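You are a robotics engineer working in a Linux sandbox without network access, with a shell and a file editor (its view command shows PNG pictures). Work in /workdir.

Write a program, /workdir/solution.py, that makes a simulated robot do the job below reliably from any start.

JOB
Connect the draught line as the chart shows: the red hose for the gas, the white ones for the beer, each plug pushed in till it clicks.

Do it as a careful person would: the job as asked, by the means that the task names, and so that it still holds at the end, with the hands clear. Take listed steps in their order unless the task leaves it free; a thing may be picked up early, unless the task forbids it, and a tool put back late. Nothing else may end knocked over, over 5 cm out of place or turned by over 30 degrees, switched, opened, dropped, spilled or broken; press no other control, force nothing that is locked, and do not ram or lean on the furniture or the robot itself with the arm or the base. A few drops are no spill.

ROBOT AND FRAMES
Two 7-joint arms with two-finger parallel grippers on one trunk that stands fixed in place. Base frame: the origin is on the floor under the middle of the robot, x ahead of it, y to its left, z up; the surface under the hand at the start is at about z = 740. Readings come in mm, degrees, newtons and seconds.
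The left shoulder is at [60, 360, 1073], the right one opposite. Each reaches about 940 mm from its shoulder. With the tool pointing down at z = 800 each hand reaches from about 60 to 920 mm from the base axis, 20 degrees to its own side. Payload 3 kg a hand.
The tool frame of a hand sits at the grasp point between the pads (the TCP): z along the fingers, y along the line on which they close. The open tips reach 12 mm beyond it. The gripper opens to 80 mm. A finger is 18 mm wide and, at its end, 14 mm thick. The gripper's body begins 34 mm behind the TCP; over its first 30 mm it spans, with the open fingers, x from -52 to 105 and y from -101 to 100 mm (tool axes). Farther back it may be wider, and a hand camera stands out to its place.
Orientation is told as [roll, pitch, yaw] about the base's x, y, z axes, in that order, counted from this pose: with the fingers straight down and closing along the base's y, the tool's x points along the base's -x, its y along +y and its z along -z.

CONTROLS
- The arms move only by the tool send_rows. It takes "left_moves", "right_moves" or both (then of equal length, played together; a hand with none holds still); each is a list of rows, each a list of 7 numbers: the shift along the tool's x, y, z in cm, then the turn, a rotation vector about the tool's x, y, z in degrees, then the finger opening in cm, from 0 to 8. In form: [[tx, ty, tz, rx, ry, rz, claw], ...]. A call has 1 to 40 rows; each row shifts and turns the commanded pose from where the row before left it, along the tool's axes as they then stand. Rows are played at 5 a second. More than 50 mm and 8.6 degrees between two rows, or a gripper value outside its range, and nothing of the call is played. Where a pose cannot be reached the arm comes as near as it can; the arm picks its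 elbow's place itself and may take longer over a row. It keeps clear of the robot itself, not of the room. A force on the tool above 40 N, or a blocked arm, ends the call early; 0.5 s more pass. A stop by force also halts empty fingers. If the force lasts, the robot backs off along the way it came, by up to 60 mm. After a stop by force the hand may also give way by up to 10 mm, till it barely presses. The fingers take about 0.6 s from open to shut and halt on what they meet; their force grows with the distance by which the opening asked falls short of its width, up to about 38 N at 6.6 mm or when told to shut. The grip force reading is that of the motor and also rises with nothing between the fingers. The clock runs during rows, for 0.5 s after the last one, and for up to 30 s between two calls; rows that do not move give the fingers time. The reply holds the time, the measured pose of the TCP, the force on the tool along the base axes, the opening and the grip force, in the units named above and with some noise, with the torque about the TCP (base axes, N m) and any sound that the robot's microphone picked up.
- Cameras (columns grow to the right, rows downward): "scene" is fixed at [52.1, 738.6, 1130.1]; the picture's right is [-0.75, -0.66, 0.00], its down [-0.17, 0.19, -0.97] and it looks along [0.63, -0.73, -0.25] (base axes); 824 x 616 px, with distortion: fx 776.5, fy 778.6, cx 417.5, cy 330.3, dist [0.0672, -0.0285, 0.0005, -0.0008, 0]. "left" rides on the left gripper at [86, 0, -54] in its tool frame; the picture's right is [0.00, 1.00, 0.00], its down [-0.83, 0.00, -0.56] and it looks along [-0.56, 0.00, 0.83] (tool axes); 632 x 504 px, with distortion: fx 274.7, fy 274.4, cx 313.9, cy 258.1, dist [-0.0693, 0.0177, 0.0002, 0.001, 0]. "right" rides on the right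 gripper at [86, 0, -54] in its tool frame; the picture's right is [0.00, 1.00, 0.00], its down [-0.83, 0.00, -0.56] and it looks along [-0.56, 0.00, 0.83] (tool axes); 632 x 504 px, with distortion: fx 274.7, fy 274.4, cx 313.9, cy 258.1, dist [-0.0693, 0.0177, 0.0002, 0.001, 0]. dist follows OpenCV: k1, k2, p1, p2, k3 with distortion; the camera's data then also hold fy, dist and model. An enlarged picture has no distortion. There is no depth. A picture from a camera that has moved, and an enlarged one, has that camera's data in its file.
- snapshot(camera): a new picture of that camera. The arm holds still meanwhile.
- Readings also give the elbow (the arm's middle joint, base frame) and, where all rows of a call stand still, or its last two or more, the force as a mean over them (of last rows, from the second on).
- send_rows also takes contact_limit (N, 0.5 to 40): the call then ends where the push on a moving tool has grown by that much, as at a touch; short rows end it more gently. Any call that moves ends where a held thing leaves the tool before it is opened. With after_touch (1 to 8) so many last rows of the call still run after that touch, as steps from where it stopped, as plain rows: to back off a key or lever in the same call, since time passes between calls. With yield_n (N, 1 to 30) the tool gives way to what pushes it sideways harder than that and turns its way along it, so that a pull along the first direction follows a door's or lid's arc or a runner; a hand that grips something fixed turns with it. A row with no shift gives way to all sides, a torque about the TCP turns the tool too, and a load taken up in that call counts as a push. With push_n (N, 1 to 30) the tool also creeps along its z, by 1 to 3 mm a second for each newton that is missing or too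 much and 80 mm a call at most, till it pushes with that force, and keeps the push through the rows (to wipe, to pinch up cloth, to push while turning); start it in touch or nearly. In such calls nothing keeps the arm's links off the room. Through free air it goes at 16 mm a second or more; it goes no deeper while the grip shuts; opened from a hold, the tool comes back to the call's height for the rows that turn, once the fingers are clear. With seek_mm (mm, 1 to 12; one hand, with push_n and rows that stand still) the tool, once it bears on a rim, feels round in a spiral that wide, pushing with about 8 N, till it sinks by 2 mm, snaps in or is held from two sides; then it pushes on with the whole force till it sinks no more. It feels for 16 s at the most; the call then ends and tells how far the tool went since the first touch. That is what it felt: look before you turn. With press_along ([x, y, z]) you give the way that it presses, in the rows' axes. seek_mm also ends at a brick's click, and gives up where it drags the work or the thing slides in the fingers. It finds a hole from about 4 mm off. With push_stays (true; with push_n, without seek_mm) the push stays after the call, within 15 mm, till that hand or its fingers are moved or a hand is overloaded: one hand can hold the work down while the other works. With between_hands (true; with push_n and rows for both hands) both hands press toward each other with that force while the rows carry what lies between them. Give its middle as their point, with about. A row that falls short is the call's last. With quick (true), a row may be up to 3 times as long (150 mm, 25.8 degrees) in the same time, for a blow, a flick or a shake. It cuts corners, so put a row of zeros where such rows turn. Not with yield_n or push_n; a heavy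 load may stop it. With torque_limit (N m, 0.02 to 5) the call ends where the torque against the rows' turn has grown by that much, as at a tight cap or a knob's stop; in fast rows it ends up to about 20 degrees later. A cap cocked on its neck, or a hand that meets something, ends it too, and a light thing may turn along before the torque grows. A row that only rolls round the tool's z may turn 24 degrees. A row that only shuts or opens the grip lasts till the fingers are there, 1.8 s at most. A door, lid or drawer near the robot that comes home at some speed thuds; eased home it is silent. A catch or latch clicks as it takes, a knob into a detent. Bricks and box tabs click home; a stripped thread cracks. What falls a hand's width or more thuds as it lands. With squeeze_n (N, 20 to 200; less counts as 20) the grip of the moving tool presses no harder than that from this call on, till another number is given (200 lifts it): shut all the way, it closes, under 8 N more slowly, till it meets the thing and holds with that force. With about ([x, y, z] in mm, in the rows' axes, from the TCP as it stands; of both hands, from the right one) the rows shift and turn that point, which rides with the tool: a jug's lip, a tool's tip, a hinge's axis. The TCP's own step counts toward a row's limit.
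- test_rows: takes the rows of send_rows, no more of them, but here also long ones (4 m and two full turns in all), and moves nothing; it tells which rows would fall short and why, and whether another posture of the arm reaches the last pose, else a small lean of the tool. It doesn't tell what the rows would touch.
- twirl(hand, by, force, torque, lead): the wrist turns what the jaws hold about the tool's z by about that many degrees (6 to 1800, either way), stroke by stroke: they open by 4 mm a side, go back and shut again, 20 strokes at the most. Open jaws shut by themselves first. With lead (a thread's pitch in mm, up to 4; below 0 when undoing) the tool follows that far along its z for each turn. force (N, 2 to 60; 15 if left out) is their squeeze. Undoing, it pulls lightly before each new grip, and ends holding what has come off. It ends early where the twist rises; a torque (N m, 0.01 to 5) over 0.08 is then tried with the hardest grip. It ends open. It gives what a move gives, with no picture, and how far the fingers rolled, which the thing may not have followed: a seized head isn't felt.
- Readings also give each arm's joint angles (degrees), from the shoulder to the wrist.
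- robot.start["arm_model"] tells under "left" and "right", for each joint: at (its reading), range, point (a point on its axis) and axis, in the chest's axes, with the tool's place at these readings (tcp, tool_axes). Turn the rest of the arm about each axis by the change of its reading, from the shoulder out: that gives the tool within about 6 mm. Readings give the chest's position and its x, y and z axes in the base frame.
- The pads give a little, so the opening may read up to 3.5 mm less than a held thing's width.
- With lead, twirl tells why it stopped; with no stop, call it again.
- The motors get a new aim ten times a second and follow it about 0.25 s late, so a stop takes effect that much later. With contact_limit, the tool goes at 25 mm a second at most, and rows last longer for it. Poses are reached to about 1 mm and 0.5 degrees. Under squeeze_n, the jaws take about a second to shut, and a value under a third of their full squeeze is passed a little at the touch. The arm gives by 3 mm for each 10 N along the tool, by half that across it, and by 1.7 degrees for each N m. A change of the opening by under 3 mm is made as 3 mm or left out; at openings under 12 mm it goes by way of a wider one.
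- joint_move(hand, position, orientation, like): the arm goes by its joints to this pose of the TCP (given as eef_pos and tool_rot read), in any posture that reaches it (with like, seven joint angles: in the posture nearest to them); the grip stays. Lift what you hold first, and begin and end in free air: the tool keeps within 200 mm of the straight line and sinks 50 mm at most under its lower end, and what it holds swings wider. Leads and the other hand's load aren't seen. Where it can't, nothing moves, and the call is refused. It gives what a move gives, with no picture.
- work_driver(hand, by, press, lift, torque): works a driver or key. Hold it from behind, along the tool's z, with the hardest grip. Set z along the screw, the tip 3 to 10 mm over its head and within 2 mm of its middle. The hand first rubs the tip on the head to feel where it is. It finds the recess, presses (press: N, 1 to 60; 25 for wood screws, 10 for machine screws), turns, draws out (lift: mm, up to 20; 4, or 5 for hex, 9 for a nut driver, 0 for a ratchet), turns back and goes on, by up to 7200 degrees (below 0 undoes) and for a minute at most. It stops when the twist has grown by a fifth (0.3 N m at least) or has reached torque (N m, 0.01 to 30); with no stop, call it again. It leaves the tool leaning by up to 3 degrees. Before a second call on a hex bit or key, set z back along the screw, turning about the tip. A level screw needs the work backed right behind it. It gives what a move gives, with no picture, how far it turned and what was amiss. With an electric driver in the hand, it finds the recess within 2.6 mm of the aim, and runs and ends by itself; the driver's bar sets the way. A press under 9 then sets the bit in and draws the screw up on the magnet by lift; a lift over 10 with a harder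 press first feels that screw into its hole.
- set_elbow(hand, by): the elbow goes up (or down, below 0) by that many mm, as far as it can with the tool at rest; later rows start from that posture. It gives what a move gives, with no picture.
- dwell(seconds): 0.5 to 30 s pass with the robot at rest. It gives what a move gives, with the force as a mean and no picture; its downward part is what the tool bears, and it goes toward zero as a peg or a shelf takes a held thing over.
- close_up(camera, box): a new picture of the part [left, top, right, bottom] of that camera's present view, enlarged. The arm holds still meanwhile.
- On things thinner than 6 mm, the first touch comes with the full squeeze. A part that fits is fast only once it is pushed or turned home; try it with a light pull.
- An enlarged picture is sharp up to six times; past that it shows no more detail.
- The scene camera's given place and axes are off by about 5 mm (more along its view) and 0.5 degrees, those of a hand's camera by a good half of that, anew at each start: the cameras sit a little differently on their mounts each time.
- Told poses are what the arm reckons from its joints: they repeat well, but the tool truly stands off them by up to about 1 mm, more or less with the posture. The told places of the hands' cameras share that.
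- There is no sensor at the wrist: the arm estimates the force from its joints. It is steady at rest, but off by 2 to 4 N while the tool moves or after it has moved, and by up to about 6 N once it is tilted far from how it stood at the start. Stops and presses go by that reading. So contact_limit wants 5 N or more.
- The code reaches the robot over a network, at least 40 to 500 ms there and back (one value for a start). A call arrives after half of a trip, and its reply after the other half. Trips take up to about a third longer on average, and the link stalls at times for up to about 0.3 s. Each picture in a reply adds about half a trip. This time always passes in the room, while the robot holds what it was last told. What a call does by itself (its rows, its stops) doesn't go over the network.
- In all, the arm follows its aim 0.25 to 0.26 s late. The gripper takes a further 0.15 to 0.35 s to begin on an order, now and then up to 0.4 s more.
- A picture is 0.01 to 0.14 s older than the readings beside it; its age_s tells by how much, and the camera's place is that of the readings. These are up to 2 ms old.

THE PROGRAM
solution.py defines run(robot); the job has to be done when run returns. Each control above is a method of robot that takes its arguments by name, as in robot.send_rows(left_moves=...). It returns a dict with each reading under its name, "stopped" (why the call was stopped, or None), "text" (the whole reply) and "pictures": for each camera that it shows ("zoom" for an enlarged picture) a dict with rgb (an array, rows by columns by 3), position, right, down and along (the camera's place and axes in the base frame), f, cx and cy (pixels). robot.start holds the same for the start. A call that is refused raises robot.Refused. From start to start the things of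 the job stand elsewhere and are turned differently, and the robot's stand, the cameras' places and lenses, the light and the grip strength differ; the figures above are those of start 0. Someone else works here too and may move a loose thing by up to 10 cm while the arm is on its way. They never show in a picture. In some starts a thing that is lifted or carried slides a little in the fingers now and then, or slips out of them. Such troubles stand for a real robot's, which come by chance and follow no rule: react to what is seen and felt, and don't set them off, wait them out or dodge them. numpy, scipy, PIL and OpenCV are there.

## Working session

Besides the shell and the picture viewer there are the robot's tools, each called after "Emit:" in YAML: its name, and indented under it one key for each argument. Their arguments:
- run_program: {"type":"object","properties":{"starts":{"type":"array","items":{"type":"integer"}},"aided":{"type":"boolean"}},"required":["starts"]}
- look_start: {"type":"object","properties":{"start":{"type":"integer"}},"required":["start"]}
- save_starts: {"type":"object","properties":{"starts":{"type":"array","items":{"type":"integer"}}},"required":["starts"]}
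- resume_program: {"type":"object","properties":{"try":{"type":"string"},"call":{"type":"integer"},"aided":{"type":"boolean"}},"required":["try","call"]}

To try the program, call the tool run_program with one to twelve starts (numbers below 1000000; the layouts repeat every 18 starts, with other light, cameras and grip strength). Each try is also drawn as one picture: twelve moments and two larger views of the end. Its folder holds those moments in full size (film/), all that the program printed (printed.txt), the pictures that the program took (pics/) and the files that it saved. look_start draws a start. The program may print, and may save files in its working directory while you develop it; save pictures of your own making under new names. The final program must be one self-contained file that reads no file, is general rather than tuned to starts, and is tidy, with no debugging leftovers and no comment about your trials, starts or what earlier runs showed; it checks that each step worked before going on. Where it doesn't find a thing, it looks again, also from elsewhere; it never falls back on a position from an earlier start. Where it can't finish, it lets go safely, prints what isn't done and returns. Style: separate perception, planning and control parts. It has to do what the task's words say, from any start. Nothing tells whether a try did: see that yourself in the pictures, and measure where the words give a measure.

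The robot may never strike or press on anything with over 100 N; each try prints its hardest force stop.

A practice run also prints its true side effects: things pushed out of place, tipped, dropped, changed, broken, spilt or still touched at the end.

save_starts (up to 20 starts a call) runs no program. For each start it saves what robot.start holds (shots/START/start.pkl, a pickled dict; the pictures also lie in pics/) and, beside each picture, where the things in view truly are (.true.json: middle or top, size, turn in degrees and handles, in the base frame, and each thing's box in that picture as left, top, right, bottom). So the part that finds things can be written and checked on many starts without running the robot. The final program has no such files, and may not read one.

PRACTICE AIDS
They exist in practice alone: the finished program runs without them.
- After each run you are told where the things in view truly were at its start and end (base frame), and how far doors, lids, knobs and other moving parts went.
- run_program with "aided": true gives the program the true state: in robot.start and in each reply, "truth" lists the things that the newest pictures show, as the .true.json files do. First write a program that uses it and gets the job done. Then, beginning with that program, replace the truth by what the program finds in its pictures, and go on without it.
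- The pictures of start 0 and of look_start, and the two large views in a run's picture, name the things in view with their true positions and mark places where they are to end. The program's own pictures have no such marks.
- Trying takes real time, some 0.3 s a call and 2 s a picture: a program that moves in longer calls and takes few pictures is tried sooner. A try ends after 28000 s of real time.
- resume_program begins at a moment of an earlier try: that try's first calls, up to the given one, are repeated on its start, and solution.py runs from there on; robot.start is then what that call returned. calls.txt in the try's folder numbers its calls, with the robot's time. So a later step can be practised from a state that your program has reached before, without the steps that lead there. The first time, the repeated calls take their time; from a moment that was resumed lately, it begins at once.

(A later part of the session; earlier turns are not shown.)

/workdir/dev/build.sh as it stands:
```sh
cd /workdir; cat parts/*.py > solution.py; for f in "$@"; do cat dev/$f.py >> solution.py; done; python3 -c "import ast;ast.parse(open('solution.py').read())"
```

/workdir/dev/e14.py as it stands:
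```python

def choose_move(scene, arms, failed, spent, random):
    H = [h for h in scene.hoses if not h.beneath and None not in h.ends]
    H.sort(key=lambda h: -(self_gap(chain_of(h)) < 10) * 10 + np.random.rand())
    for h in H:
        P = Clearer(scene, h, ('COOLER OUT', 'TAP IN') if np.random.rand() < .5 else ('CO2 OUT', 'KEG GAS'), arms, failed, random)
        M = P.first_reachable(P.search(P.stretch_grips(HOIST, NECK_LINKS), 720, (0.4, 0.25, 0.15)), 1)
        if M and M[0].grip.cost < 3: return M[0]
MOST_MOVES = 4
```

```bash
cd /workdir && sed -n 245,620p parts/30_planning.py
```

```text
            contact = 1000.0 * (nodes > wall)
            force = beyond(hold * (goal - nodes) + contact * (wall - nodes))[:, moved_first]
            weight = beyond(hold + contact)
            lever = np.concatenate([np.broadcast_to(np.eye(2), (len(state), 2, 2)), links[..., ::-1] * [-1, 1]], axis=1)
            system = bending + sum(lever[:, :, None, c] * lever[:, None, :, c] * weight[:, shared_first, c]
                                   for c in (0, 1))
            system[:, diagonal, diagonal] += 200.0 + np.clip((force[:, 2:] * links).sum(axis=2), 0, 1e6)
            push = (lever * force).sum(axis=2) - (bending @ (state - rest)[..., None])[..., 0]
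            step = np.linalg.solve(system, push[..., None])[..., 0]
            state = state + step * 0.5 / np.maximum(np.abs(step[:, 2:]).max(axis=1, keepdims=True), 0.5)
            nodes, links = unfold()
            slip = np.linalg.norm(nodes - before, axis=2)
        history.append(nodes)
    return np.array(history)


# --- Moves ---

INSERT, HOIST, PULL, RAKE = "insert", "hoist", "pull", "rake"
LIFT = {INSERT: 60.0, HOIST: 330.0, PULL: 25.0, RAKE: 0.0}
ARCH = 150.0        # a hose that is caught on another one or on an edge is hoisted so much higher
PLUG_OPENING, HOSE_OPENING, RAKE_OPENINGS = 25.0, 20.0, (15.0, 45.0, 80.0)
RUN_UP = 42.0       # straight stretch before the stem reaches the socket
HOME = 16.0         # depth of the stem in the socket when it has clicked
MOST_TILT = 34.0    # beyond it the camera touches the bench before the fingers do
STEPS = 28


@dataclass
class Grip:
    """How a hand takes on a hose.

    It holds a plug in order to insert it in `port`, holds the hose at or near a plug in order to
    hoist it to another place, holds any link of the chain in order to pull it along, or rakes
    the hose away from the appliances with open fingers.
    """
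    kind: str
    side: str
    start: np.ndarray   # x, y and yaw of the TCP
    opening: float
    cost: float
    tilt: float = 0.0
    link: int = None
    back: float = 0.0   # how far the TCP is behind the middle of the plug
    port: str = None
    roll: float = 0.0
    arch: float = 0.0   # how much higher the hand goes half way

    @property
    def on_plug(self):
        return self.link in PLUG_LINKS


@dataclass
class Move:
    hose: Hose
    grip: Grip
    controls: np.ndarray    # of a cubic curve in x, y and yaw
    cost: float
    outcome: np.ndarray     # the chain that it should leave
    line: tuple = ()        # the two ports whose joining it serves


def floor_height(tilt):
    """Height of the TCP at which the finger tips all but touch the bench."""
    return BENCH_Z + 0.9 + FINGER_TIP * np.cos(np.radians(tilt)) + FINGER_HALF_WIDTH * np.sin(np.radians(tilt))


def floor_poses(starts, tilt):
    places = starts * [1, 1, 0] + np.multiply.outer(floor_height(tilt), Z)
    return places, hand_axes(starts[..., 2], tilt)


def plug_hold(port):
    """Tilt of the hand and the TCP's distance behind the plug's middle; the tall cooler needs more room."""
    return (30.0, 13.0) if port.startswith("COOLER") else (25.0, 6.0)


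def path_poses(grips, controls, steps=STEPS):
    """Places, axes and yaws of the TCP along a curve for each grip: it rises at once and rolls on the way."""
    t = np.linspace(0, 1, steps + 1)[1:]
    track = np.stack([(1 - t) ** 3, 3 * t * (1 - t) ** 2, 3 * t * t * (1 - t), t ** 3], axis=1) @ controls
    tilt, roll, lift, arch = np.transpose([(g.tilt, g.roll, LIFT[g.kind], g.arch) for g in grips])[..., None]
    height = floor_height(tilt) + lift + arch * np.sin(np.pi * t)
    return np.dstack([track[..., :2], height]), hand_axes(track[..., 2], tilt, roll * ramp(t, 0.25, 0.7)), track[..., 2]


def path_of(grip, controls, steps):
    return [part[0] for part in path_poses([grip], controls[None], steps)]


def socket_pose(socket, port, roll, depth):
    """Pose of the TCP with the stem of the plug that it holds `depth` deep in the socket."""
    tilt, back = plug_hold(port)
    above = floor_height(tilt) - BENCH_Z - PLUG_RADIUS
    up = Rotation.from_euler("x", roll, degrees=True).apply(Z)
    return socket + above * up + (depth - PLUG_TIP - back) * X, hand_axes(0.0, tilt, roll)


def hold_pose(scene, grip, plug):
    """Pose of the TCP on a plug. One that is to be inserted is held square, even if it is propped up."""
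    yaw = plug.yaw + 180 * round((grip.start[2] - plug.yaw) / 180)
    place, axes = floor_poses(np.r_[(plug.centre - grip.back * heading(plug.yaw))[:2], yaw], grip.tilt)
    if grip.kind != INSERT:
        return place, axes
    pitch = np.clip(plug.pitch * ramp(abs(plug.pitch), 1.5, 3.5), -20, MOST_TILT - grip.tilt)
    flat = np.r_[plug.centre[:2], BENCH_Z + PLUG_RADIUS]
    turn = Rotation.from_rotvec(-pitch * heading(plug.yaw + 90), degrees=True).as_matrix()
    square = flat + turn @ (place - flat) + np.clip(plug.centre[2] - flat[2] - 1, 0, 15) * Z
    square[2] = max(square[2], floor_height(grip.tilt + pitch))
    return (square, turn @ axes) if scene.firm_gap(square, turn @ axes) > 3 else (place, axes)


def roll_for(scene, port):
    """The least roll with which the hand has room at a socket, or None."""
    return next((roll for roll in (0.0, 15.0, -15.0, 28.0, -28.0)
                 if scene.firm_gap(*socket_pose(scene.sockets[port], port, roll, HOME), face=False) > 3), None)


def routes(scene, move, arm):
    """The poses of a move from the grip on, with the hand more or less upright on the way."""
    grip = move.grip
    lift = LIFT[grip.kind]
    place, axes = floor_poses(grip.start, grip.tilt)
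    places, all_axes, yaws = path_of(grip, move.controls, 14)
    places, all_axes, yaws = np.r_[[place + lift * Z], places], np.r_[[axes], all_axes], np.r_[grip.start[2], yaws]
    last = {HOIST: (45 - lift) * Z, RAKE: 6 * X}.get(grip.kind, 0.0)
    easing = np.clip(grip.tilt - arm.safe_tilt(places, yaws), 0, grip.tilt)
    for dips in (easing, 0.0, grip.tilt / 2, grip.tilt) if grip.kind in (INSERT, HOIST) else (0.0,):
        dips = np.outer(dips + np.zeros(len(places)), Y)
        eased = places + 0.6 * dips[:, 1:2] * Z, all_axes @ Rotation.from_rotvec(dips, degrees=True).as_matrix()
        if not dips.any() or scene.firm_gap(*eased).min() > 3:
            yield [(places[0], axes), *zip(*eased), (places[-1], all_axes[-1]), (places[-1] + last, all_axes[-1])]


# --- Choosing the next move ---

# Costs are counted roughly in extra moves.
BLOCKED = 3.0       # what is done only as a last resort
BARRED = 30.0       # what is never done


def shortfall(gap, wanted, least, price=BLOCKED, slope=0.05):
    """A small cost for less room than is wanted, a large one for less than is needed."""
    return 0.5 * ramp(gap, wanted, least) + (gap < least) * (price + slope * (least - gap))


def edge_cost(inside):
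    """Cost of a plug that lies so far from the edge of the bench."""
    return 1.5 * ramp(inside, 50, 10) ** 2 + BLOCKED * ramp(inside, 12, -5) + np.maximum(-inside, 0) / 40


def strain_cost(strain):
    return 0.8 * np.minimum(strain, 1) ** 2 + (strain > 1) * (BLOCKED + 0.5 * strain)


def fencing(scene, line, chains):
    """Cost of the hoses `chains` being fenced in once the two ports of `line` are joined.

    It is the higher the nearer they lie to the appliances, where they are hard to get out.
    """
    first, second = (scene.sockets[port][:2] for port in line)
    half = np.array([0.0, abs(first[1] - second[1]) / 2 + 20])
    half[0] = 40 + np.sqrt(max((HOSE_LENGTH / 2) ** 2 - half[1] ** 2, 1.0))
    within = ramp(np.linalg.norm((chains - (first + second) / 2) / half, axis=-1), 1.1, 0.8)
    within *= 1 + 2 * ramp(scene.face_x - chains[..., 0], 170, 70)
    return 6.0 * within.mean(axis=-1) + 3.0 * (within[..., 1] + within[..., -2])


class Planner:
    """Searches for the best next move with one hose, whose loose plugs are meant for the ports of `line`."""

    def __init__(self, scene, hose, line, arms, failed, random):
        self.scene, self.hose, self.line = scene, hose, line
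        self.arms, self.failed, self.random = arms, failed, random
        self.chain = chain_of(hose)
        self.loose = [link for link, end in zip(PLUG_LINKS, hose.ends) if not (end and end.port)]
        self.seated = [link for link in PLUG_LINKS if link not in self.loose]
        self.plug_nodes = np.isin(np.arange(len(STATIONS)), [link + k for link in self.loose for k in (0, 1)])
        self.ports = [port for port in line if port not in scene.taken and self.leaves_room(port)]
        self.linked = [other for other in hose.beneath if hose in other.beneath and not other.ports]
        self.crossed = self_gap(self.chain) < 10
        balls = {other: hose_balls(other) for other in scene.hoses if other is not hose}
        self.others = np.concatenate([np.c_[scene.strays, np.full(len(scene.strays), HOSE_RADIUS)], *balls.values()])
        self.fixed = np.concatenate([np.zeros((0, 4))] + [balls[other] for other in balls if len(other.ports) == 2])
        self.movable = {other: plan_view(balls[other]) for other in balls if len(other.ports) < 2}
        hanging = self.others[:, 2] > BENCH_Z + 20
        self.to_lying, self.to_hanging = plan_view(self.others[~hanging]), plan_view(self.others[hanging])
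        self.to_fixed, self.to_upper = plan_view(self.fixed), plan_view(*(balls[other] for other in hose.beneath))

    def leaves_room(self, port):
        """Whether the hand has room at a socket, and still has at the others once it is taken."""
        after = replace(self.scene, taken=self.scene.taken + (port,))
        return roll_for(self.scene, port) is not None and all(
            roll_for(after, other) is not None or roll_for(self.scene, other) is None
            for other in COLOUR_OF if other not in after.taken)

    def covered(self, chains):
        """Whether (0 to 1) what lies on the hose now would still lie on it."""
        return ramp(self.to_upper(BALL_SHARES @ chains).min(axis=-1), 20, 8)

    # Where to take hold

    def room_cost(self, starts, tilt, opening, own, spare=0.0):
        """Cost of setting the open hand down at (x, y, yaw); `own` are balls of the hose itself.

        For a place that is only foreseen, `spare` asks for more room, and nothing is barred yet.
        """
        places, axes = floor_poses(starts, tilt)
        fingers = (finger_box(opening),)
        price, slope = (BLOCKED, 0.05) if spare else (BARRED, 0.8)
        return (shortfall(self.scene.firm_gap(places, axes), 10 + spare, 3, price)
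                + shortfall(gap_to_balls(fingers, places, axes, self.fixed), 8, 1, price)
                + shortfall(gap_to_balls(fingers, places, axes, self.others), 5 + spare, 0, slope=slope)
                + shortfall(gap_to_balls(fingers, places, axes, own), 4 + spare / 2, 0, slope=slope)
                + 0.6 * ramp(gap_to_balls((CAMERA_BOX,), places, axes, self.others), 3, -5)
                + shortfall(self.scene.inside(places), 10, -5))

    def pinned_cost(self, link):
        """Cost of lifting the hose at a link where its other half lies across it."""
        end = self.hose.ends[in_last_half(link)]
        if not (end and end.pinned and self.crossed):
            return 0.0
        return 4.5 if self.seated and link in PLUG_LINKS else 2.0

    def reach_cost(self, side, starts, tilt):
        arm = self.arms[side]
        across = ramp(arm.sign * starts[..., 1], 120, 320)
        return strain_cost(arm.strain(*floor_poses(starts, tilt), starts[..., 2])) + across

    def plug_options(self, chains, link, port, second, spare=0.0):
        """(side, start poses, costs) of taking the plug at `link` of each chain to `port`.

        The hose is to run from socket to socket without a loop: for the first plug it has to bend
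        toward the other socket, and the `second` has to turn the way that makes it do so.
        """
        tilt, back = plug_hold(port)
        yaws = link_yaws(from_tip(chains, link))
        bend = yaws[:, -1] - yaws[:, 0]
        wanted_bend = np.copysign(180.0, self.scene.sockets[MATE_OF[port]][1] - self.scene.sockets[port][1])
        poses = plug_poses(chains, link, back)
        axis = poses[:, None] + np.arange(-25, 36, 12)[:, None] * heading(poses[:, 2:])
        cost = (self.room_cost(poses, tilt, PLUG_OPENING, chain_balls(chains, link), spare)
                + ramp(self.to_lying(axis).min(axis=1), 12 + spare / 2, 6)
                + 2 * BLOCKED * (bend * wanted_bend < 0) * (not second))
        at_socket = socket_pose(self.scene.sockets[port], port, 0.0, HOME)
        for side, arm in self.arms.items():
            starts = np.c_[poses[:, :2], arm.within_range(poses[:, 2])]
            looped = second and np.abs(starts[:, 2] - (bend - wanted_bend)) > 180
            yield side, starts, (cost + BLOCKED * looped + self.reach_cost(side, starts, tilt)
                                 + strain_cost(arm.strain(*at_socket, 0.0)))

    def insert_grips(self):
        for link, port in itertools.product(self.loose, self.ports):
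            if self.hose.ends[link > 0]:
                tilt, back = plug_hold(port)
                for side, starts, costs in self.plug_options(self.chain[None], link, port, bool(self.seated)):
                    yield Grip(INSERT, side, starts[0], PLUG_OPENING, costs[0] + self.pinned_cost(link), tilt, link,
                               back, port, roll_for(self.scene, port))

    def grips_at(self, kind, link, pose, opening, cost, tilt=0.0, back=0.0):
        cost += self.pinned_cost(link) + self.room_cost(pose[None], tilt, opening, chain_balls(self.chain, link))[0]
        for side, arm in self.arms.items():
            start = np.r_[pose[:2], arm.within_range(pose[2])]
            yield Grip(kind, side, start, opening, cost + self.reach_cost(side, start, tilt), tilt, link, back)

    def plug_grips(self, kind, cost=0.0):
        ways = ((0, 0.0, 0.0), (180, 0.0, 0.0), (0, 25.0, 6.0))
        for link, (flip, tilt, back) in itertools.product(self.loose, ways):
            if self.hose.ends[link > 0]:
                pose = plug_poses(self.chain, link, back) + [0, 0, flip]
                yield from self.grips_at(kind, link, pose, PLUG_OPENING, cost + tilt / 200, tilt, back)

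    def stretch_grips(self, kind, links, cost=0.0):
        """Grips on straight stretches that lie on the bench; the pads would flick a bend straight."""
        yaws = link_yaws(self.chain)
        for link, flip in itertools.product(links, (0, 180)):
            bend = np.abs(np.diff(yaws[link - 1:link + 2])).sum()
            if bend < 38 and all(abs(STATIONS[link] - STATIONS[max(seat, 1)]) > DROOP for seat in self.seated):
                pose = np.r_[self.chain[link:link + 2].mean(axis=0), yaws[link] + flip]
                from_tips = np.abs(STATIONS[link:link + 2].mean() - STATIONS[[0, -1]])
                yield from self.grips_at(kind, link, pose, HOSE_OPENING, cost + 0.3 + 1.5 * ramp(bend, 22, 38),
                                         back=from_tips.min() - PLUG_TIP)

    def rake_grips(self):
        """Places for the fingers just behind a stretch that is too near the appliances to grip."""
        near = self.chain[self.chain[:, 0] > self.scene.face_x - 135]
        starts = np.reshape([[x + gap, y, 0.0] for x, y in near for gap in (17, 22, 27)], (-1, 3))
        for tilt, opening in itertools.product((0.0, 14.0, 28.0), RAKE_OPENINGS) if len(near) else ():
            room = 0.3 + tilt / 100 + self.room_cost(starts, tilt, opening, chain_balls(self.chain))
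            for side in self.arms:
                for start, cost in zip(starts, room + self.reach_cost(side, starts, tilt)):
                    yield Grip(RAKE, side, start, opening, cost, tilt)

    # What the hose does

    def simulate(self, grips, places, yaws, springiness):
        """Play moves of one kind on the model: the path, then the push into the socket or the letting go.

        Returns the chain after each step, how fully its nodes lie on the bench then, and by how much
        the hose is too short for each move.
        """
        kind, ending = grips[0].kind, np.arange(1, 6)[:, None] / 5
        starts = np.array([grip.start for grip in grips])
        places = np.concatenate([places, places[:, -1:] + ending * X * (RUN_UP + HOME) * (kind == INSERT)], axis=1)
        places = np.swapaxes(places, 0, 1)[:, :, None]
        yaws = np.pad(yaws, ((0, 0), (0, len(ending))), "edge").T[..., None]
        pinned = np.zeros((len(places), len(grips), len(STATIONS)), bool)
        targets = np.tile(self.chain, pinned.shape[:2] + (1, 1))
        walls = np.maximum([self.scene.face_x - 4, self.scene.area[2] - 3], targets)
        lying = np.ones(pinned.shape)
        offsets = self.chain - starts[:, None, :2]
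        engaged = np.s_[:] if kind == INSERT else np.s_[:-len(ending)]
        if kind == RAKE:
            half = np.array([[grip.opening / 2 + FINGER_THICKNESS] for grip in grips])
            raked = (offsets[..., 0] < 0) & (np.abs(offsets[..., 1]) < half)
            walls[engaged, ..., 0] = np.where(raked, places[..., 0] - FINGER_HALF_WIDTH - 5, walls[..., 0])[engaged]
        else:
            links = np.array([[grip.link] for grip in grips])
            pinned[engaged] = np.abs(np.arange(len(STATIONS)) - links - 0.5) < 1
            ahead = (offsets * heading(starts[:, 2:])[..., :2]).sum(axis=2)
            targets = np.where(pinned[..., None], (places + ahead[..., None] * heading(yaws))[..., :2], targets)
            from_hand = np.maximum(STATIONS[links] - STATIONS, STATIONS - STATIONS[links + 1])
            lying[engaged] = ramp(from_hand / LIFT[kind] ** 0.3, 40, 60)
        for link in self.seated:
            pinned[..., link:link + 2] = True
            lying *= ramp(np.abs(STATIONS - STATIONS[max(link, 1)]), 150, 300)
        history = slide(self.chain, (lying + 0.01) * FRICTION, pinned, targets, walls, STIFFNESS * springiness)
        return history, lying, (np.linalg.norm(history - targets, axis=3) * pinned)[4:].max(axis=(0, 2))

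    def peril(self, chains):
        """Cost of the hose's lying near an edge or near the things at the side."""
        left, inside = self.scene.area[2], self.scene.inside(chains)
        return (edge_cost(inside[..., self.plug_nodes].min(axis=-1)) + np.maximum(-inside, 0).sum(axis=-1) / 150
                + 0.7 * ramp(chains[..., self.plug_nodes, 1].max(axis=-1), left - 40, left - 5)
                + 0.3 * ramp(chains[..., 1].max(axis=-1), left - 20, left - 3))

    def shove_cost(self, history, lying):
        """Cost of running into other hoses; a loose one is shoved along, maybe toward an edge."""
        steps, firmness = np.diff(history, axis=0), np.where(self.plug_nodes, 1.0, 0.6)
        touching = (self.to_lying(history[1:]) < 12) & (lying > 0.3)
        hooking = (self.to_fixed(history[1:]) < 14) * lying * self.plug_nodes
        per_mm = touching * np.where(self.plug_nodes, 0.006, 0.0003) + 0.025 * hooking
        cost = (np.linalg.norm(steps, axis=3) * per_mm).sum(axis=(0, 2))
        for other, distance in self.movable.items():
            gaps = distance(history)
            meets = (gaps[1:] < np.minimum(gaps[:-1], 12)) & (lying > 0.3) & (self.plug_nodes | (gaps[0].min() > 8))
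            ways = np.take_along_axis(steps, meets.argmax(axis=0)[None, ..., None], axis=0)[0]
            ways /= np.linalg.norm(ways, axis=2, keepdims=True) + 1e-6
            pushes = (steps * ways).sum(axis=3) * np.logical_or.accumulate(meets) * lying * firmness
            shoves = ways * pushes.cumsum(axis=0).max(axis=0)[..., None]
            shove = shoves[np.arange(len(shoves)), np.linalg.norm(shoves, axis=2).argmax(axis=1)]
            ends = np.array([end.centre[:2] for end in other.ends if end])
            before, after = (edge_cost(self.scene.inside(ends + by).min(axis=-1) - 20) for by in (0, shove[:, None]))
            cost += np.linalg.norm(shove, axis=1) / 120 + np.maximum(after - before, 0)
        return cost

    def dragged(self, grips, places, yaws, springiness):
        """The chains that moves along the bench leave, and the cost of what the hose does on the way."""
        history, lying, too_short = self.simulate(grips, places, yaws, springiness)
        history = np.r_[np.broadcast_to(self.chain, history[:1].shape), history]
        peril, bends = self.peril(history), np.abs(np.diff(link_yaws(history[::4])))
        cost = (peril.max(axis=0) - peril[0] + self.shove_cost(history, lying) + 2 * BLOCKED * ramp(too_short, 2, 6)
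                + BLOCKED * ramp(bends.max(axis=(0, 2)), 55, 100) ** 2
                + 2.0 * self.covered(self.chain) * ramp(self.to_upper(places).min(axis=1), 25, 8))
        cost += 3 * BLOCKED * len(self.linked) + BLOCKED * (self.crossed and not self.seated)
        if grips[0].kind == PULL:       # a hose that is wound round the fingers would be lifted with them
            at_hand = np.abs(np.arange(len(LINKS) - 1) + 0.5 - [[grip.link] for grip in grips]) < 2
            cost += 1.5 * ramp((bends[STEPS // 4] * at_hand).sum(axis=1), 80, 140)
        return history[-1], cost

    def hoisted(self, grips, goals, springiness):
        """The chains that hoisting leaves, and the cost of their landing on something."""
        turn = np.diff(link_yaws(self.chain)).sum()
        backward = np.array([in_last_half(grip.link) for grip in grips])
        turns = np.sign(np.where(backward, -turn, turn)) * (157 - 28 * np.log(springiness))
```

```bash
cd /workdir && cat parts/40_control.py parts/50_job.py
```

```text
# ---------------------------------------------------------------------------------------------
# Control
# ---------------------------------------------------------------------------------------------

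CAMERA_MOUNT = np.array([86.0, 0.0, -54.0, 0.0, 0.0, 0.0])
HOVER_Z = BENCH_Z + 250
PUSH = 28.0


class Hand:
    """One arm with its gripper and camera. Rows count from the pose last told, which is kept here."""

    def __init__(self, robot, side):
        self.robot, self.side = robot, side
        self.arm = Arm(robot.start, side)
        self.mount = CAMERA_MOUNT
        self.clicked = False
        self.note(robot.start)
        self.aim, self.opening = (self.position, self.axes), 80.0
        self.lens = robot.start["pictures"][side]
        self.lens_axes = {key: self.axes.T @ self.lens[key] for key in ("right", "down", "along")}
        self.parked = False

    def note(self, reply):
        self.position = np.array(reply[self.side + "_eef_pos"], float)
        self.axes = Rotation.from_euler("xyz", reply[self.side + "_tool_rot"], degrees=True).as_matrix() @ FINGERS_DOWN
        self.width = reply[self.side + "_grip_width"]
        self.report = reply["text"]
        self.clicked |= bool(re.search(r"^heard.*(snap|click)", self.report, re.MULTILINE))

    def rows_through(self, poses, step, turn):
        place, axes = self.aim
        rows = []
        for goal, goal_axes in poses:
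            whole = Rotation.from_matrix(axes.T @ goal_axes).as_rotvec(degrees=True)
            count = int(max(1, np.ceil(np.linalg.norm(goal - place) / step), np.ceil(np.linalg.norm(whole) / turn)))
            for _ in range(count):
                rows.append([*(axes.T @ (goal - place) / count / 10), *(whole / count), self.opening / 10])
                axes = axes @ Rotation.from_rotvec(whole / count, degrees=True).as_matrix()
            place = goal
        return np.array(rows).tolist()

    def send(self, rows, **options):
        """Play rows; returns whether they ran to their end."""
        self.parked = False
        for first in range(0, len(rows), 40):
            reply = self.robot.send_rows(**{self.side + "_moves": rows[first:first + 40]}, **options)
            self.note(reply)
            place, axes = self.aim
            for row in rows[first:first + 40]:
                place = place + 10 * axes @ row[:3]
                axes = axes @ Rotation.from_rotvec(row[3:6], degrees=True).as_matrix()
            short = np.linalg.norm(place - self.position) > 4 or np.trace(axes.T @ self.axes) < 2.995
            self.aim = (self.position, self.axes) if reply["stopped"] or short or "push_n" in options else (place, axes)
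            if reply["stopped"] or short and "push_n" not in options:
                return False
        return True

    def move(self, *poses, step=40.0, turn=8.0, **options):
        return self.send(self.rows_through(poses, step, turn), **options)

    def shift(self, offset, **options):
        return self.move((self.aim[0] + offset, self.aim[1]), **options)

    def in_reach(self, *poses):
        rows = self.rows_through(poses, 1000.0, 90.0)
        return "fall short" not in self.robot.test_rows(**{self.side + "_moves": rows})["text"]

    def grip(self, opening):
        self.opening = opening
        self.send([[0, 0, 0, 0, 0, 0, opening / 10]] * 2)

    def press(self, rows, force, **options):
        """Play rows while pressing toward the appliances, and hold still for a second after them."""
        self.send(rows + [[0, 0, 0, 0, 0, 0, self.opening / 10]] * 5, push_n=force,
                  press_along=(self.axes.T @ X).tolist(), **options)

    def seek(self):
        """Feel round for a socket ahead and push in; returns whether it was found."""
        self.press([], PUSH, seek_mm=6)
        told = re.search(r"since the first touch: \[(.*?)\]", self.report)
        went = np.array(told[1].split(","), float) if told else np.zeros(3)
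        return (went[0] > 3.5 or "bears again" in self.report) and abs(went @ self.axes[:, 1]) < 3.5

    def settle(self):
        """With no load on the hand, it stands where it was last told to."""
        self.aim = self.position, self.axes

    def rise(self):
        if self.position[2] < HOVER_Z - 5:
            self.shift((HOVER_Z - self.aim[0][2]) * Z)

    def swing(self, place, axes, yaw):
        """Move by the joints, into the posture that suits that yaw; returns whether the hand arrived."""
        self.parked = False
        posture, _ = self.arm.posture(place, axes, yaw)
        angles = Rotation.from_matrix(axes @ FINGERS_DOWN).as_euler("xyz", degrees=True)
        try:
            self.note(self.robot.joint_move(hand=self.side, position=place.tolist(), orientation=angles.tolist(),
                                            like=posture.tolist()))
        except self.robot.Refused:
            return False
        arrived = np.linalg.norm(self.position - place) < 5
        self.aim = (place, axes) if arrived else (self.position, self.axes)
        return arrived

    def jump(self, *goal):
        """Go to a (place, axes, yaw) high above the bench, if need be by way of an easy pose."""
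        easy = np.array([500.0, -100.0 * self.arm.sign, BENCH_Z + 380]), FINGERS_DOWN, 0.0
        if not (self.swing(*goal) or self.swing(*easy) and self.swing(*goal)):
            raise Trouble(f"the {self.side} hand cannot get there")

    def park(self):
        if not self.parked:
            self.rise()
            self.jump(np.array([350.0, -480.0 * self.arm.sign, BENCH_Z + 380]), FINGERS_DOWN, 0.0)
            self.parked = True

    def place_camera(self, eye, yaw, tilt, roll=0.0):
        axes = hand_axes(yaw, tilt, roll)
        self.jump(eye - axes @ self.mount[:3], axes, yaw)

    def look(self, points=None):
        """A picture; with `points`, an enlarged one of the part that holds them."""
        if points is None:
            reply = self.robot.snapshot(camera=self.side)
        else:
            lens = dict(self.lens, **{key: self.axes @ axis for key, axis in self.lens_axes.items()})
            uv = View(lens, self.position, self.axes, self.mount).project(points)
            size = np.array(self.lens["rgb"].shape[1::-1])
            low = np.clip(uv.min(axis=0), 0, size - 60)
            high = np.clip(uv.max(axis=0), low + 60, size)
            reply = self.robot.close_up(camera=self.side, box=np.r_[low, high].astype(int).tolist())
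        return View(next(iter(reply["pictures"].values())), self.position, self.axes, self.mount)

    def look_round(self, point, reach):
        return self.look(point + np.c_[grid((-reach, reach), (-reach, reach)), np.zeros(4)])


def hover(hand, grip, height):
    """Bring the upright, open hand over the place of a grip."""
    hand.jump(np.r_[grip.start[:2], HOVER_Z], hand_axes(grip.start[2]), grip.start[2])
    hand.opening = grip.opening
    if not hand.shift((BENCH_Z + height - HOVER_Z) * Z):
        raise Trouble("the place is out of reach")


def look_from_beside(hand, scene, point, yaw):
    """Views of a point from one side of the hand's place: one, or none if there is no room."""
    above, axes = hand.aim
    beside = max((above + side * axes[:, 1] for side in (-100, 100)),
                 key=lambda place: min(scene.firm_gap(place, axes), 20) - hand.arm.strain(place, axes, yaw))
    views = [hand.look_round(point, 35)] if scene.firm_gap(beside, axes) > 5 and hand.move((beside, axes)) else []
    hand.move((above, axes))
    return views


def aim_at_plug(hand, scene, move):
    """Look at the plug from several places; returns the pose in which to grip it and the plug as seen."""
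    grip, colour = move.grip, move.hose.colour
    seen = move.hose.ends[grip.link > 0]
    hover(hand, grip, 140)
    views = [hand.look_round(seen.centre, 40)]
    plug, contrast = fit_plug(views, colour, seen, 8)
    if contrast < 0.7 or abs(plug.yaw - seen.yaw) > 15:
        raise Trouble("the plug is not where it was")
    if grip.kind == INSERT:
        views += look_from_beside(hand, scene, plug.centre, grip.start[2])
    place, axes = hold_pose(scene, grip, plug)
    if not hand.move((place + 55 * Z, axes), step=20):
        raise Trouble("the plug is out of reach")
    views.append(hand.look_round(plug.centre, 30))
    plug, contrast = fit_plug(views, colour, plug, 2)
    if contrast < 0.55:
        raise Trouble("the plug has moved")
    return hold_pose(scene, grip, plug), plug


def aim_at_stretch(hand, move):
    """Look along the stretch of hose from close by; returns the pose in which to grip it."""
    grip = move.grip
    hover(hand, grip, 80)
    spot = move.hose.points[np.linalg.norm(move.hose.points[:, :2] - grip.start[:2], axis=1).argmin()]
    spot = np.r_[grip.start[:2], spot[2]]
    shift, contrast = find_stretch(hand.look_round(spot, 35), move.hose.colour, spot, grip.start[2])
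    if contrast < 0.6:
        raise Trouble("the hose is not where it was")
    place, axes = floor_poses(grip.start, 0.0)
    return place + shift * heading(grip.start[2] + 90), axes


def aim_at_rake(hand, move):
    """See from close by that the hose still lies as it did; returns the pose in which to begin raking."""
    grip, points = move.grip, move.hose.points
    hover(hand, grip, 140)
    k = np.linalg.norm(points[1:-1, :2] - grip.start[:2], axis=1).argmin() + 1
    view = hand.look_round(points[k], 35)
    shift, contrast = find_stretch(view, move.hose.colour, points[k], yaw_of(points[k + 1] - points[k - 1]))
    if contrast < 0.5 or abs(shift) > 4:
        raise Trouble("the hose is not where it was")
    place, axes = floor_poses(grip.start, grip.tilt)
    if not hand.move((np.r_[place[:2], hand.aim[0][2]], axes)):
        raise Trouble("the place is out of reach")
    return place, axes


def aim(hand, scene, move):
    """The pose in which the move begins, and the plug there, if any."""
    grip = move.grip
    if grip.on_plug:
        return aim_at_plug(hand, scene, move)
    return (aim_at_rake(hand, move) if grip.kind == RAKE else aim_at_stretch(hand, move)), None


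def lower(hand, place, axes):
    """Lower the open fingers to the bench."""
    hand.move((np.r_[place[:2], place[2] + 50], axes), step=20)
    if not hand.move((place, axes), step=10, contact_limit=9) and hand.position[2] > place[2] + 1.5:
        raise Trouble("the fingers met something")


def check_hold(hand, grip):
    wanted = 2 * (PLUG_RADIUS if grip.on_plug else HOSE_RADIUS)
    if not wanted - 3.5 < hand.width < wanted + 2.5:
        raise Trouble(f"the fingers are {hand.width:.0f} mm apart, not {wanted:.0f}")


def take_hold(hand, grip):
    """Shut the fingers. If they shut on nothing, the hose may be propped up: try further up."""
    hand.grip(0.0)
    for _ in range(2):
        if hand.width < 2:
            hand.grip(grip.opening)
            hand.shift(14 * Z, step=14)
            hand.grip(0.0)
    check_hold(hand, grip)


def pick_route(hand, scene, move, first):
    """A route for the move that the arm can play, at best one that leaves the wrist unwound."""
    grip, ending, proof = move.grip, [], []
    if grip.kind == INSERT:
        place, axes = socket_pose(scene.sockets[grip.port], grip.port, grip.roll, HOME + 4)
        ending, proof = [(place, axes)], [(place - 60 * X, axes), (place - 60 * X + 40 * Z, FINGERS_DOWN)]
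    for extra in (ending + proof, ending):
        for route in routes(scene, move, hand.arm):
            if hand.in_reach(first, *route, *extra):
                return route
    raise Trouble("the move is out of reach")


def carry(hand, route, grip):
    """Take the hose along the route, feeling for snags unless it hangs free."""
    feeling = {"contact_limit": 14}
    if not (hand.move(route[0], step=18, **feeling)
            and hand.move(*route[1:], step=15, turn=6, **({} if grip.kind == HOIST else feeling))):
        raise Trouble("the hose has caught on something or slipped")


def push_home(hand, pose):
    """Push on a plug whose stem is in a socket till it clicks; `pose` gives the hand's pose for a depth."""
    def depth():
        return hand.position[0] - pose(0)[0][0]

    def push():
        hand.shift((HOME + 9 - depth()) * X, step=1.2, contact_limit=34)

    place, axes = pose(0)
    up = np.cross(X, axes[:, 1])
    offset = (hand.position - place) @ up
    if abs(offset) < 2.5:
        push()
    for beyond in (0, 2, 5):        # aslant in the fingers: it straightens as the hand comes in line with the socket
        if not hand.clicked and depth() < HOME - 2:
            hand.press(hand.rows_through([(pose(depth())[0] - np.copysign(beyond, offset) * up, axes)], 0.8, 1.0), PUSH)
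    if not hand.clicked and depth() > HOME - 4:
        push()
    if not hand.clicked and depth() > HOME - 2:     # slid back in the fingers: take it anew
        hand.grip(PLUG_OPENING)
        hand.settle()
        hand.move(pose(HOME - 7), step=3, turn=3)
        hand.grip(0.0)
        push()


def plug_in(hand, socket, grip, tip):
    """Push the plug in hand into the socket till it clicks; `tip` is the end of its stem in the tool frame."""
    def pose(depth):
        axes = hand_axes(0.0, grip.tilt, grip.roll)
        return socket + depth * X - axes @ tip, axes

    hand.clicked = False
    hand.move(pose(-20), step=15, contact_limit=20)
    hand.move(pose(-3), step=10, contact_limit=8)
    check_hold(hand, grip)
    if hand.seek() and not hand.clicked:
        push_home(hand, pose)
    if not hand.clicked:
        hand.shift(-10 * X, step=3)
        hand.shift((pose(-20)[0][0] - hand.aim[0][0]) * X, step=10, contact_limit=20)
        hand.settle()
        raise Trouble("the plug does not click")
    hand.shift(4 * X, step=1.0, contact_limit=15)       # all the way home
    hand.grip(PLUG_OPENING)
    hand.shift(-50 * hand.axes[:, 2], step=15)


def carry_back(hand, route):
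    """Take what is still in hand back along the route."""
    if hand.width > 2:
        nearest = np.argmin([np.linalg.norm(place - hand.position) + 50 * np.linalg.norm(axes - hand.axes)
                             for place, axes in route])
        hand.move(*route[nearest::-1], step=18, turn=7, contact_limit=20)


def withdraw(hand):
    """Rise from the bench; returns False, back down again, if a hose has hooked on a finger."""
    start = hand.aim[0][2]
    for height in (BENCH_Z + 85, HOVER_Z):
        if hand.aim[0][2] < height and not hand.shift((height - hand.aim[0][2]) * Z, step=20, contact_limit=12):
            hand.shift(min(start + 5 - hand.aim[0][2], 0.0) * Z, step=20)
            return False
        hand.opening = 80.0
    return True


def let_go(hand, grip):
    """Put down what the hand still holds, and rise."""
    if hand.opening == 0:
        if hand.width > 2:
            hand.shift(min(floor_height(grip.tilt) + 4 - hand.aim[0][2], 0.0) * Z, step=10, contact_limit=8)
        hand.grip(grip.opening)
    for opening in (50.0, 80.0, 30.0):
        if withdraw(hand):
            return
        hand.grip(opening)


# ---------------------------------------------------------------------------------------------
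# The job
# ---------------------------------------------------------------------------------------------

# Views of the sockets, as for the right hand: offset along the row, distance, yaw, tilt, roll.
SOCKET_VIEWS = ((-20, 270, 0, 25, 0), (-50, 260, -30, 22, 0), (110, 260, 0, 28, 0),
                (80, 280, 35, 22, 0), (100, 280, 0, 12, 22), (0, 280, 0, 12, -22))
ROW_LENGTH = 340.0          # roughly, from the filter to the middle of the other half of the row
SURVEY_TILT = -8.0
SURVEY_OFFSETS = (0, 70, -70, 130, -130)    # tried in turn while no move is found
MOST_MOVES = 50


class Job:
    def __init__(self, robot):
        self.hands = {side: Hand(robot, side) for side in ("left", "right")}
        self.hand = self.hands["right"]
        self.random = np.random.default_rng(0)
        self.sockets = {}       # as each arm reckons them
        self.clicked = []       # the ports in which a plug has clicked
        self.scene = None

    def use(self, side):
        """Make that hand the working one; the other gets out of its way."""
        self.hands["left" if side == "right" else "right"].park()
        self.hand = self.hands[side]
        self.hand.rise()
        return self.hand

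    def find_sockets(self):
        for x, y in ((450, -150), (520, -60), (420, -260), (450, -150)):
            try:
                hand = self.use("right")
                hand.jump(np.array([x, y, BENCH_Z + 340.0]), FINGERS_DOWN, 0.0)
                rough = find_filter(hand.look())
                if rough is None:
                    raise Trouble("the filter is not in view")
                views = {side: self.view_sockets(side, rough) for side in ("right", "left")}
                self.sockets, mounts = measure_sockets(views, {s: h.mount for s, h in self.hands.items()}, rough[0])
            except Trouble as trouble:
                print("Looking again:", trouble)
            else:
                for side, hand in self.hands.items():
                    hand.mount = mounts[side]
                return
        raise Trouble("the sockets were not found")

    def view_sockets(self, side, rough):
        hand, views = self.use(side), []
        sign = hand.arm.sign
        for offset, distance, yaw, tilt, roll in SOCKET_VIEWS:
            target = np.array([rough[0], rough[1] + ROW_LENGTH * (side == "left") + sign * offset, BENCH_Z + 50])
            sight = hand_axes(sign * yaw, tilt, sign * roll) @ [-0.45, 0.0, 0.893]
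            hand.place_camera(target - distance * sight, sign * yaw, tilt, sign * roll)
            views.append(hand.look())
        return views

    def look_down(self, eye):
        """Put the working hand's camera at `eye`, or the other's if that is a stretch for it."""
        axes = hand_axes(0.0, SURVEY_TILT)

        def effort(side):
            strain = self.hands[side].arm.strain(eye - axes @ CAMERA_MOUNT[:3], axes, 0.0)
            return max(strain, 0.9), side != self.hand.side

        hand = self.use(min(self.hands, key=effort))
        hand.place_camera(eye, 0.0, SURVEY_TILT)
        return hand

    def survey(self, aside):
        """Look down on the bench, from so far `aside` of its middle, and trace the hoses."""
        places = np.array(list(self.sockets["right"].values()))
        face_x, middle = places[:, 0].mean(), (places[:, 1].min() + places[:, 1].max()) / 2
        hand = self.look_down(np.array([face_x - 215, middle + aside, BENCH_Z + 420]))
        sockets = self.sockets[hand.side]
        tiles = [hand.look(np.c_[grid((face_x - 340, face_x + 45), middle + np.array(ys)), np.full(4, BENCH_Z)])
                 for ys in ((-385, 12), (-12, 390))]
        bench = BenchMap(tiles, face_x, (middle - 395, middle + 395))
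        area = self.scene.area if self.scene else bench.free_area()
        seated = [seated_end(port, sockets[port]) for port in self.clicked]
        seated = [end for end in seated if bench.holds_plug(end, COLOUR_OF[end.port])]
        hoses = []
        for colour in ("red", "white"):
            ends = [end for end in seated if COLOUR_OF[end.port] == colour] + find_plugs(bench, colour, seated)
            hoses += trace_hoses(bench, colour, ends, area, self.scene.hoses if self.scene else [])
        note_crossings(bench, hoses)
        self.scene = Scene(sockets, area, hoses, tuple(end.port for end in seated), find_strays(bench, hoses, area))

    def missing(self):
        """The lines of the chart that the last look does not show as connected."""
        if self.scene is None:
            return [ports for _, *ports in CHART]
        astray = {port for hose in self.scene.hoses for port in hose.ports
                  if hose.certainty > 10 and len(hose.ports) == 2 and MATE_OF[port] not in hose.ports}
        return [ports for _, *ports in CHART if not set(ports) <= set(self.scene.taken) - astray]

    def carry_out(self, move):
        grip = move.grip
        hand = self.use(grip.side)
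        try:
            (place, axes), plug = aim(hand, self.scene, move)
            route = pick_route(hand, self.scene, move, (place, axes))
            lower(hand, place, axes)
            if grip.kind != RAKE:
                take_hold(hand, grip)
            tip = plug and (plug.tip - hand.position) @ hand.axes * [1, 0, 1]
            try:
                carry(hand, route, grip)
                if grip.kind == INSERT:
                    plug_in(hand, self.sockets[grip.side][grip.port], grip, tip)
                    self.clicked = [port for port in self.clicked if port != grip.port] + [grip.port]
            except Trouble:
                carry_back(hand, route)
                raise
        finally:
            let_go(hand, grip)

    def connect(self):
        arms = {side: hand.arm for side, hand in self.hands.items()}
        failed, spent, idle = [], Counter(), 0
        for _ in range(MOST_MOVES):
            try:
                self.survey(aside=SURVEY_OFFSETS[idle])
                if not self.missing():
                    return
                move = choose_move(self.scene, arms, failed, spent, self.random)
            except Trouble as trouble:
                print("Looking again:", trouble)
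                move = None
            idle = 0 if move else idle + 1
            if idle == len(SURVEY_OFFSETS):
                return
            if move:
                spent[move.line] += 1
                try:
                    self.carry_out(move)
                except Trouble as trouble:
                    print("Trying anew:", trouble)
                    failed.append(move.grip)
                else:
                    if move.grip.kind == INSERT:
                        spent.clear()

    def finish(self):
        for hand in self.hands.values():
            hand.park()


def run(robot):
    job = Job(robot)
    try:
        job.find_sockets()
        job.connect()
    except (Trouble, robot.Refused) as trouble:
        print("Giving up:", trouble)
    job.finish()
    missing = job.missing()
    for first, second in missing:
        print(f"Not done: {first} to {second}")
    if not missing:
        print("All four lines are connected.")
```

```bash
cd /workdir && sed -i 's/-(self_gap(chain_of(h)) < 10) \* 10/-10 * (self_gap(chain_of(h)) < 10)/' dev/e14.py && sh dev/build.sh wrap e14 && cat dev/wrap.py
```

```text
# ===== dev wrapper =====
import pickle, time, traceback, builtins
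np.set_printoptions(precision=1, suppress=True, linewidth=200)
LOG = open('log.txt', 'w'); REC = []
def log(*a): LOG.write(' '.join(map(str, a)) + '\n'); LOG.flush()
def print(*a): log('PRINT', *a); builtins.print(*a) if not str(a[0]).startswith('Trying') else None
_note = Hand.note
def note(self, r):
    _note(self, r)
    extra = [l for l in r['text'].split('\n') if not l.startswith(('t:', 'left_', 'right_', 'chest', 'left joints', 'right joints'))]
    log('  ', r.get('t'), self.side[0], self.position, r[self.side + '_tool_rot'], 'F', r[self.side + '_force'], 'w', self.width, 'J', [int(a) for a in r[self.side + '_joint angles']], *extra)
Hand.note = note
_BM = BenchMap.__init__
def bm(self, tiles, *a):
    _BM(self, tiles, *a); REC.append(('bench', [(t.picture, t.tool_position, t.tool_axes) for t in tiles], a))
BenchMap.__init__ = bm
_survey = Job.survey
def survey(self, **k):
    _survey(self, **k); s = self.scene
    REC.append(('scene', dict(sockets=s.sockets, area=s.area, taken=s.taken, mount=self.hand.mount, plugged=list(self.clicked), strays=s.strays, beneath=[[s.hoses.index(u) for u in h.beneath.elements()] for h in s.hoses], hoses=[(h.colour, [e and vars(e) for e in h.ends], h.points, h.certainty) for h in s.hoses])))
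    log('SCENE', s.taken, [(h.colour[0], h.ports, int(arc_lengths(h.points)[-1]), int(h.certainty), h.ends[1] is not None, [s.hoses.index(u) for u in h.beneath.elements()]) for h in s.hoses], 'strays', len(s.strays))
Job.survey = survey
_co = Job.carry_out
def co(self, m):
    g = m.grip; rec = dict(hose=[h is m.hose for h in self.scene.hoses].index(True), grip=vars(g), controls=m.controls, cost=m.cost, outcome=m.outcome, ok=False)
    REC.append(('move', rec)); log('MOVE', g.kind, m.hose.colour, g.side, g.port, 'link', g.link, g.start, 'cost %.2f %.2f' % (m.cost, g.cost), m.controls[3])
    _co(self, m); rec['ok'] = True
Job.carry_out = co
_fp = fit_plug
def fit_plug(views, colour, guess, search):
    p, q = _fp(views, colour, guess, search); REC.append(('fit', [(v.picture, v.tool_position, v.tool_axes) for v in views], colour, vars(guess), vars(p), q)); log('   FIT', p.centre, round(p.yaw, 1), 'pitch %.1f' % p.pitch, 'from', guess.centre, round(guess.yaw, 1), 'q %.2f' % q); return p, q
_fs = find_stretch
def find_stretch(view, colour, place, yaw):
    r = _fs(view, colour, place, yaw); log('   STRETCH', place, r); REC.append(('stretch', (view.picture, view.tool_position, view.tool_axes), colour, place, yaw)); return r
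_ir = Hand.in_reach
def ir(self, *p):
    r = _ir(self, *p); log('   TEST', len(p), r); return r
Hand.in_reach = ir
MOST_MOVES = 32
_run = run
def run(robot):
    t0 = time.process_time()
    try: _run(robot)
    except Exception: log(traceback.format_exc()); builtins.print(traceback.format_exc()[-600:])
    pickle.dump(dict(start={k: v for k, v in robot.start.items() if k != 'pictures'}, rec=REC), open('rec.pkl', 'wb'))
    builtins.print(''.join(dict(insert='I',pull='p',hoist='h',rake='r')[r[1]['grip']['kind']] + ('' if r[1]['ok'] else '!') for r in REC if r[0] == 'move'), 'cpu', int(time.process_time() - t0))
```

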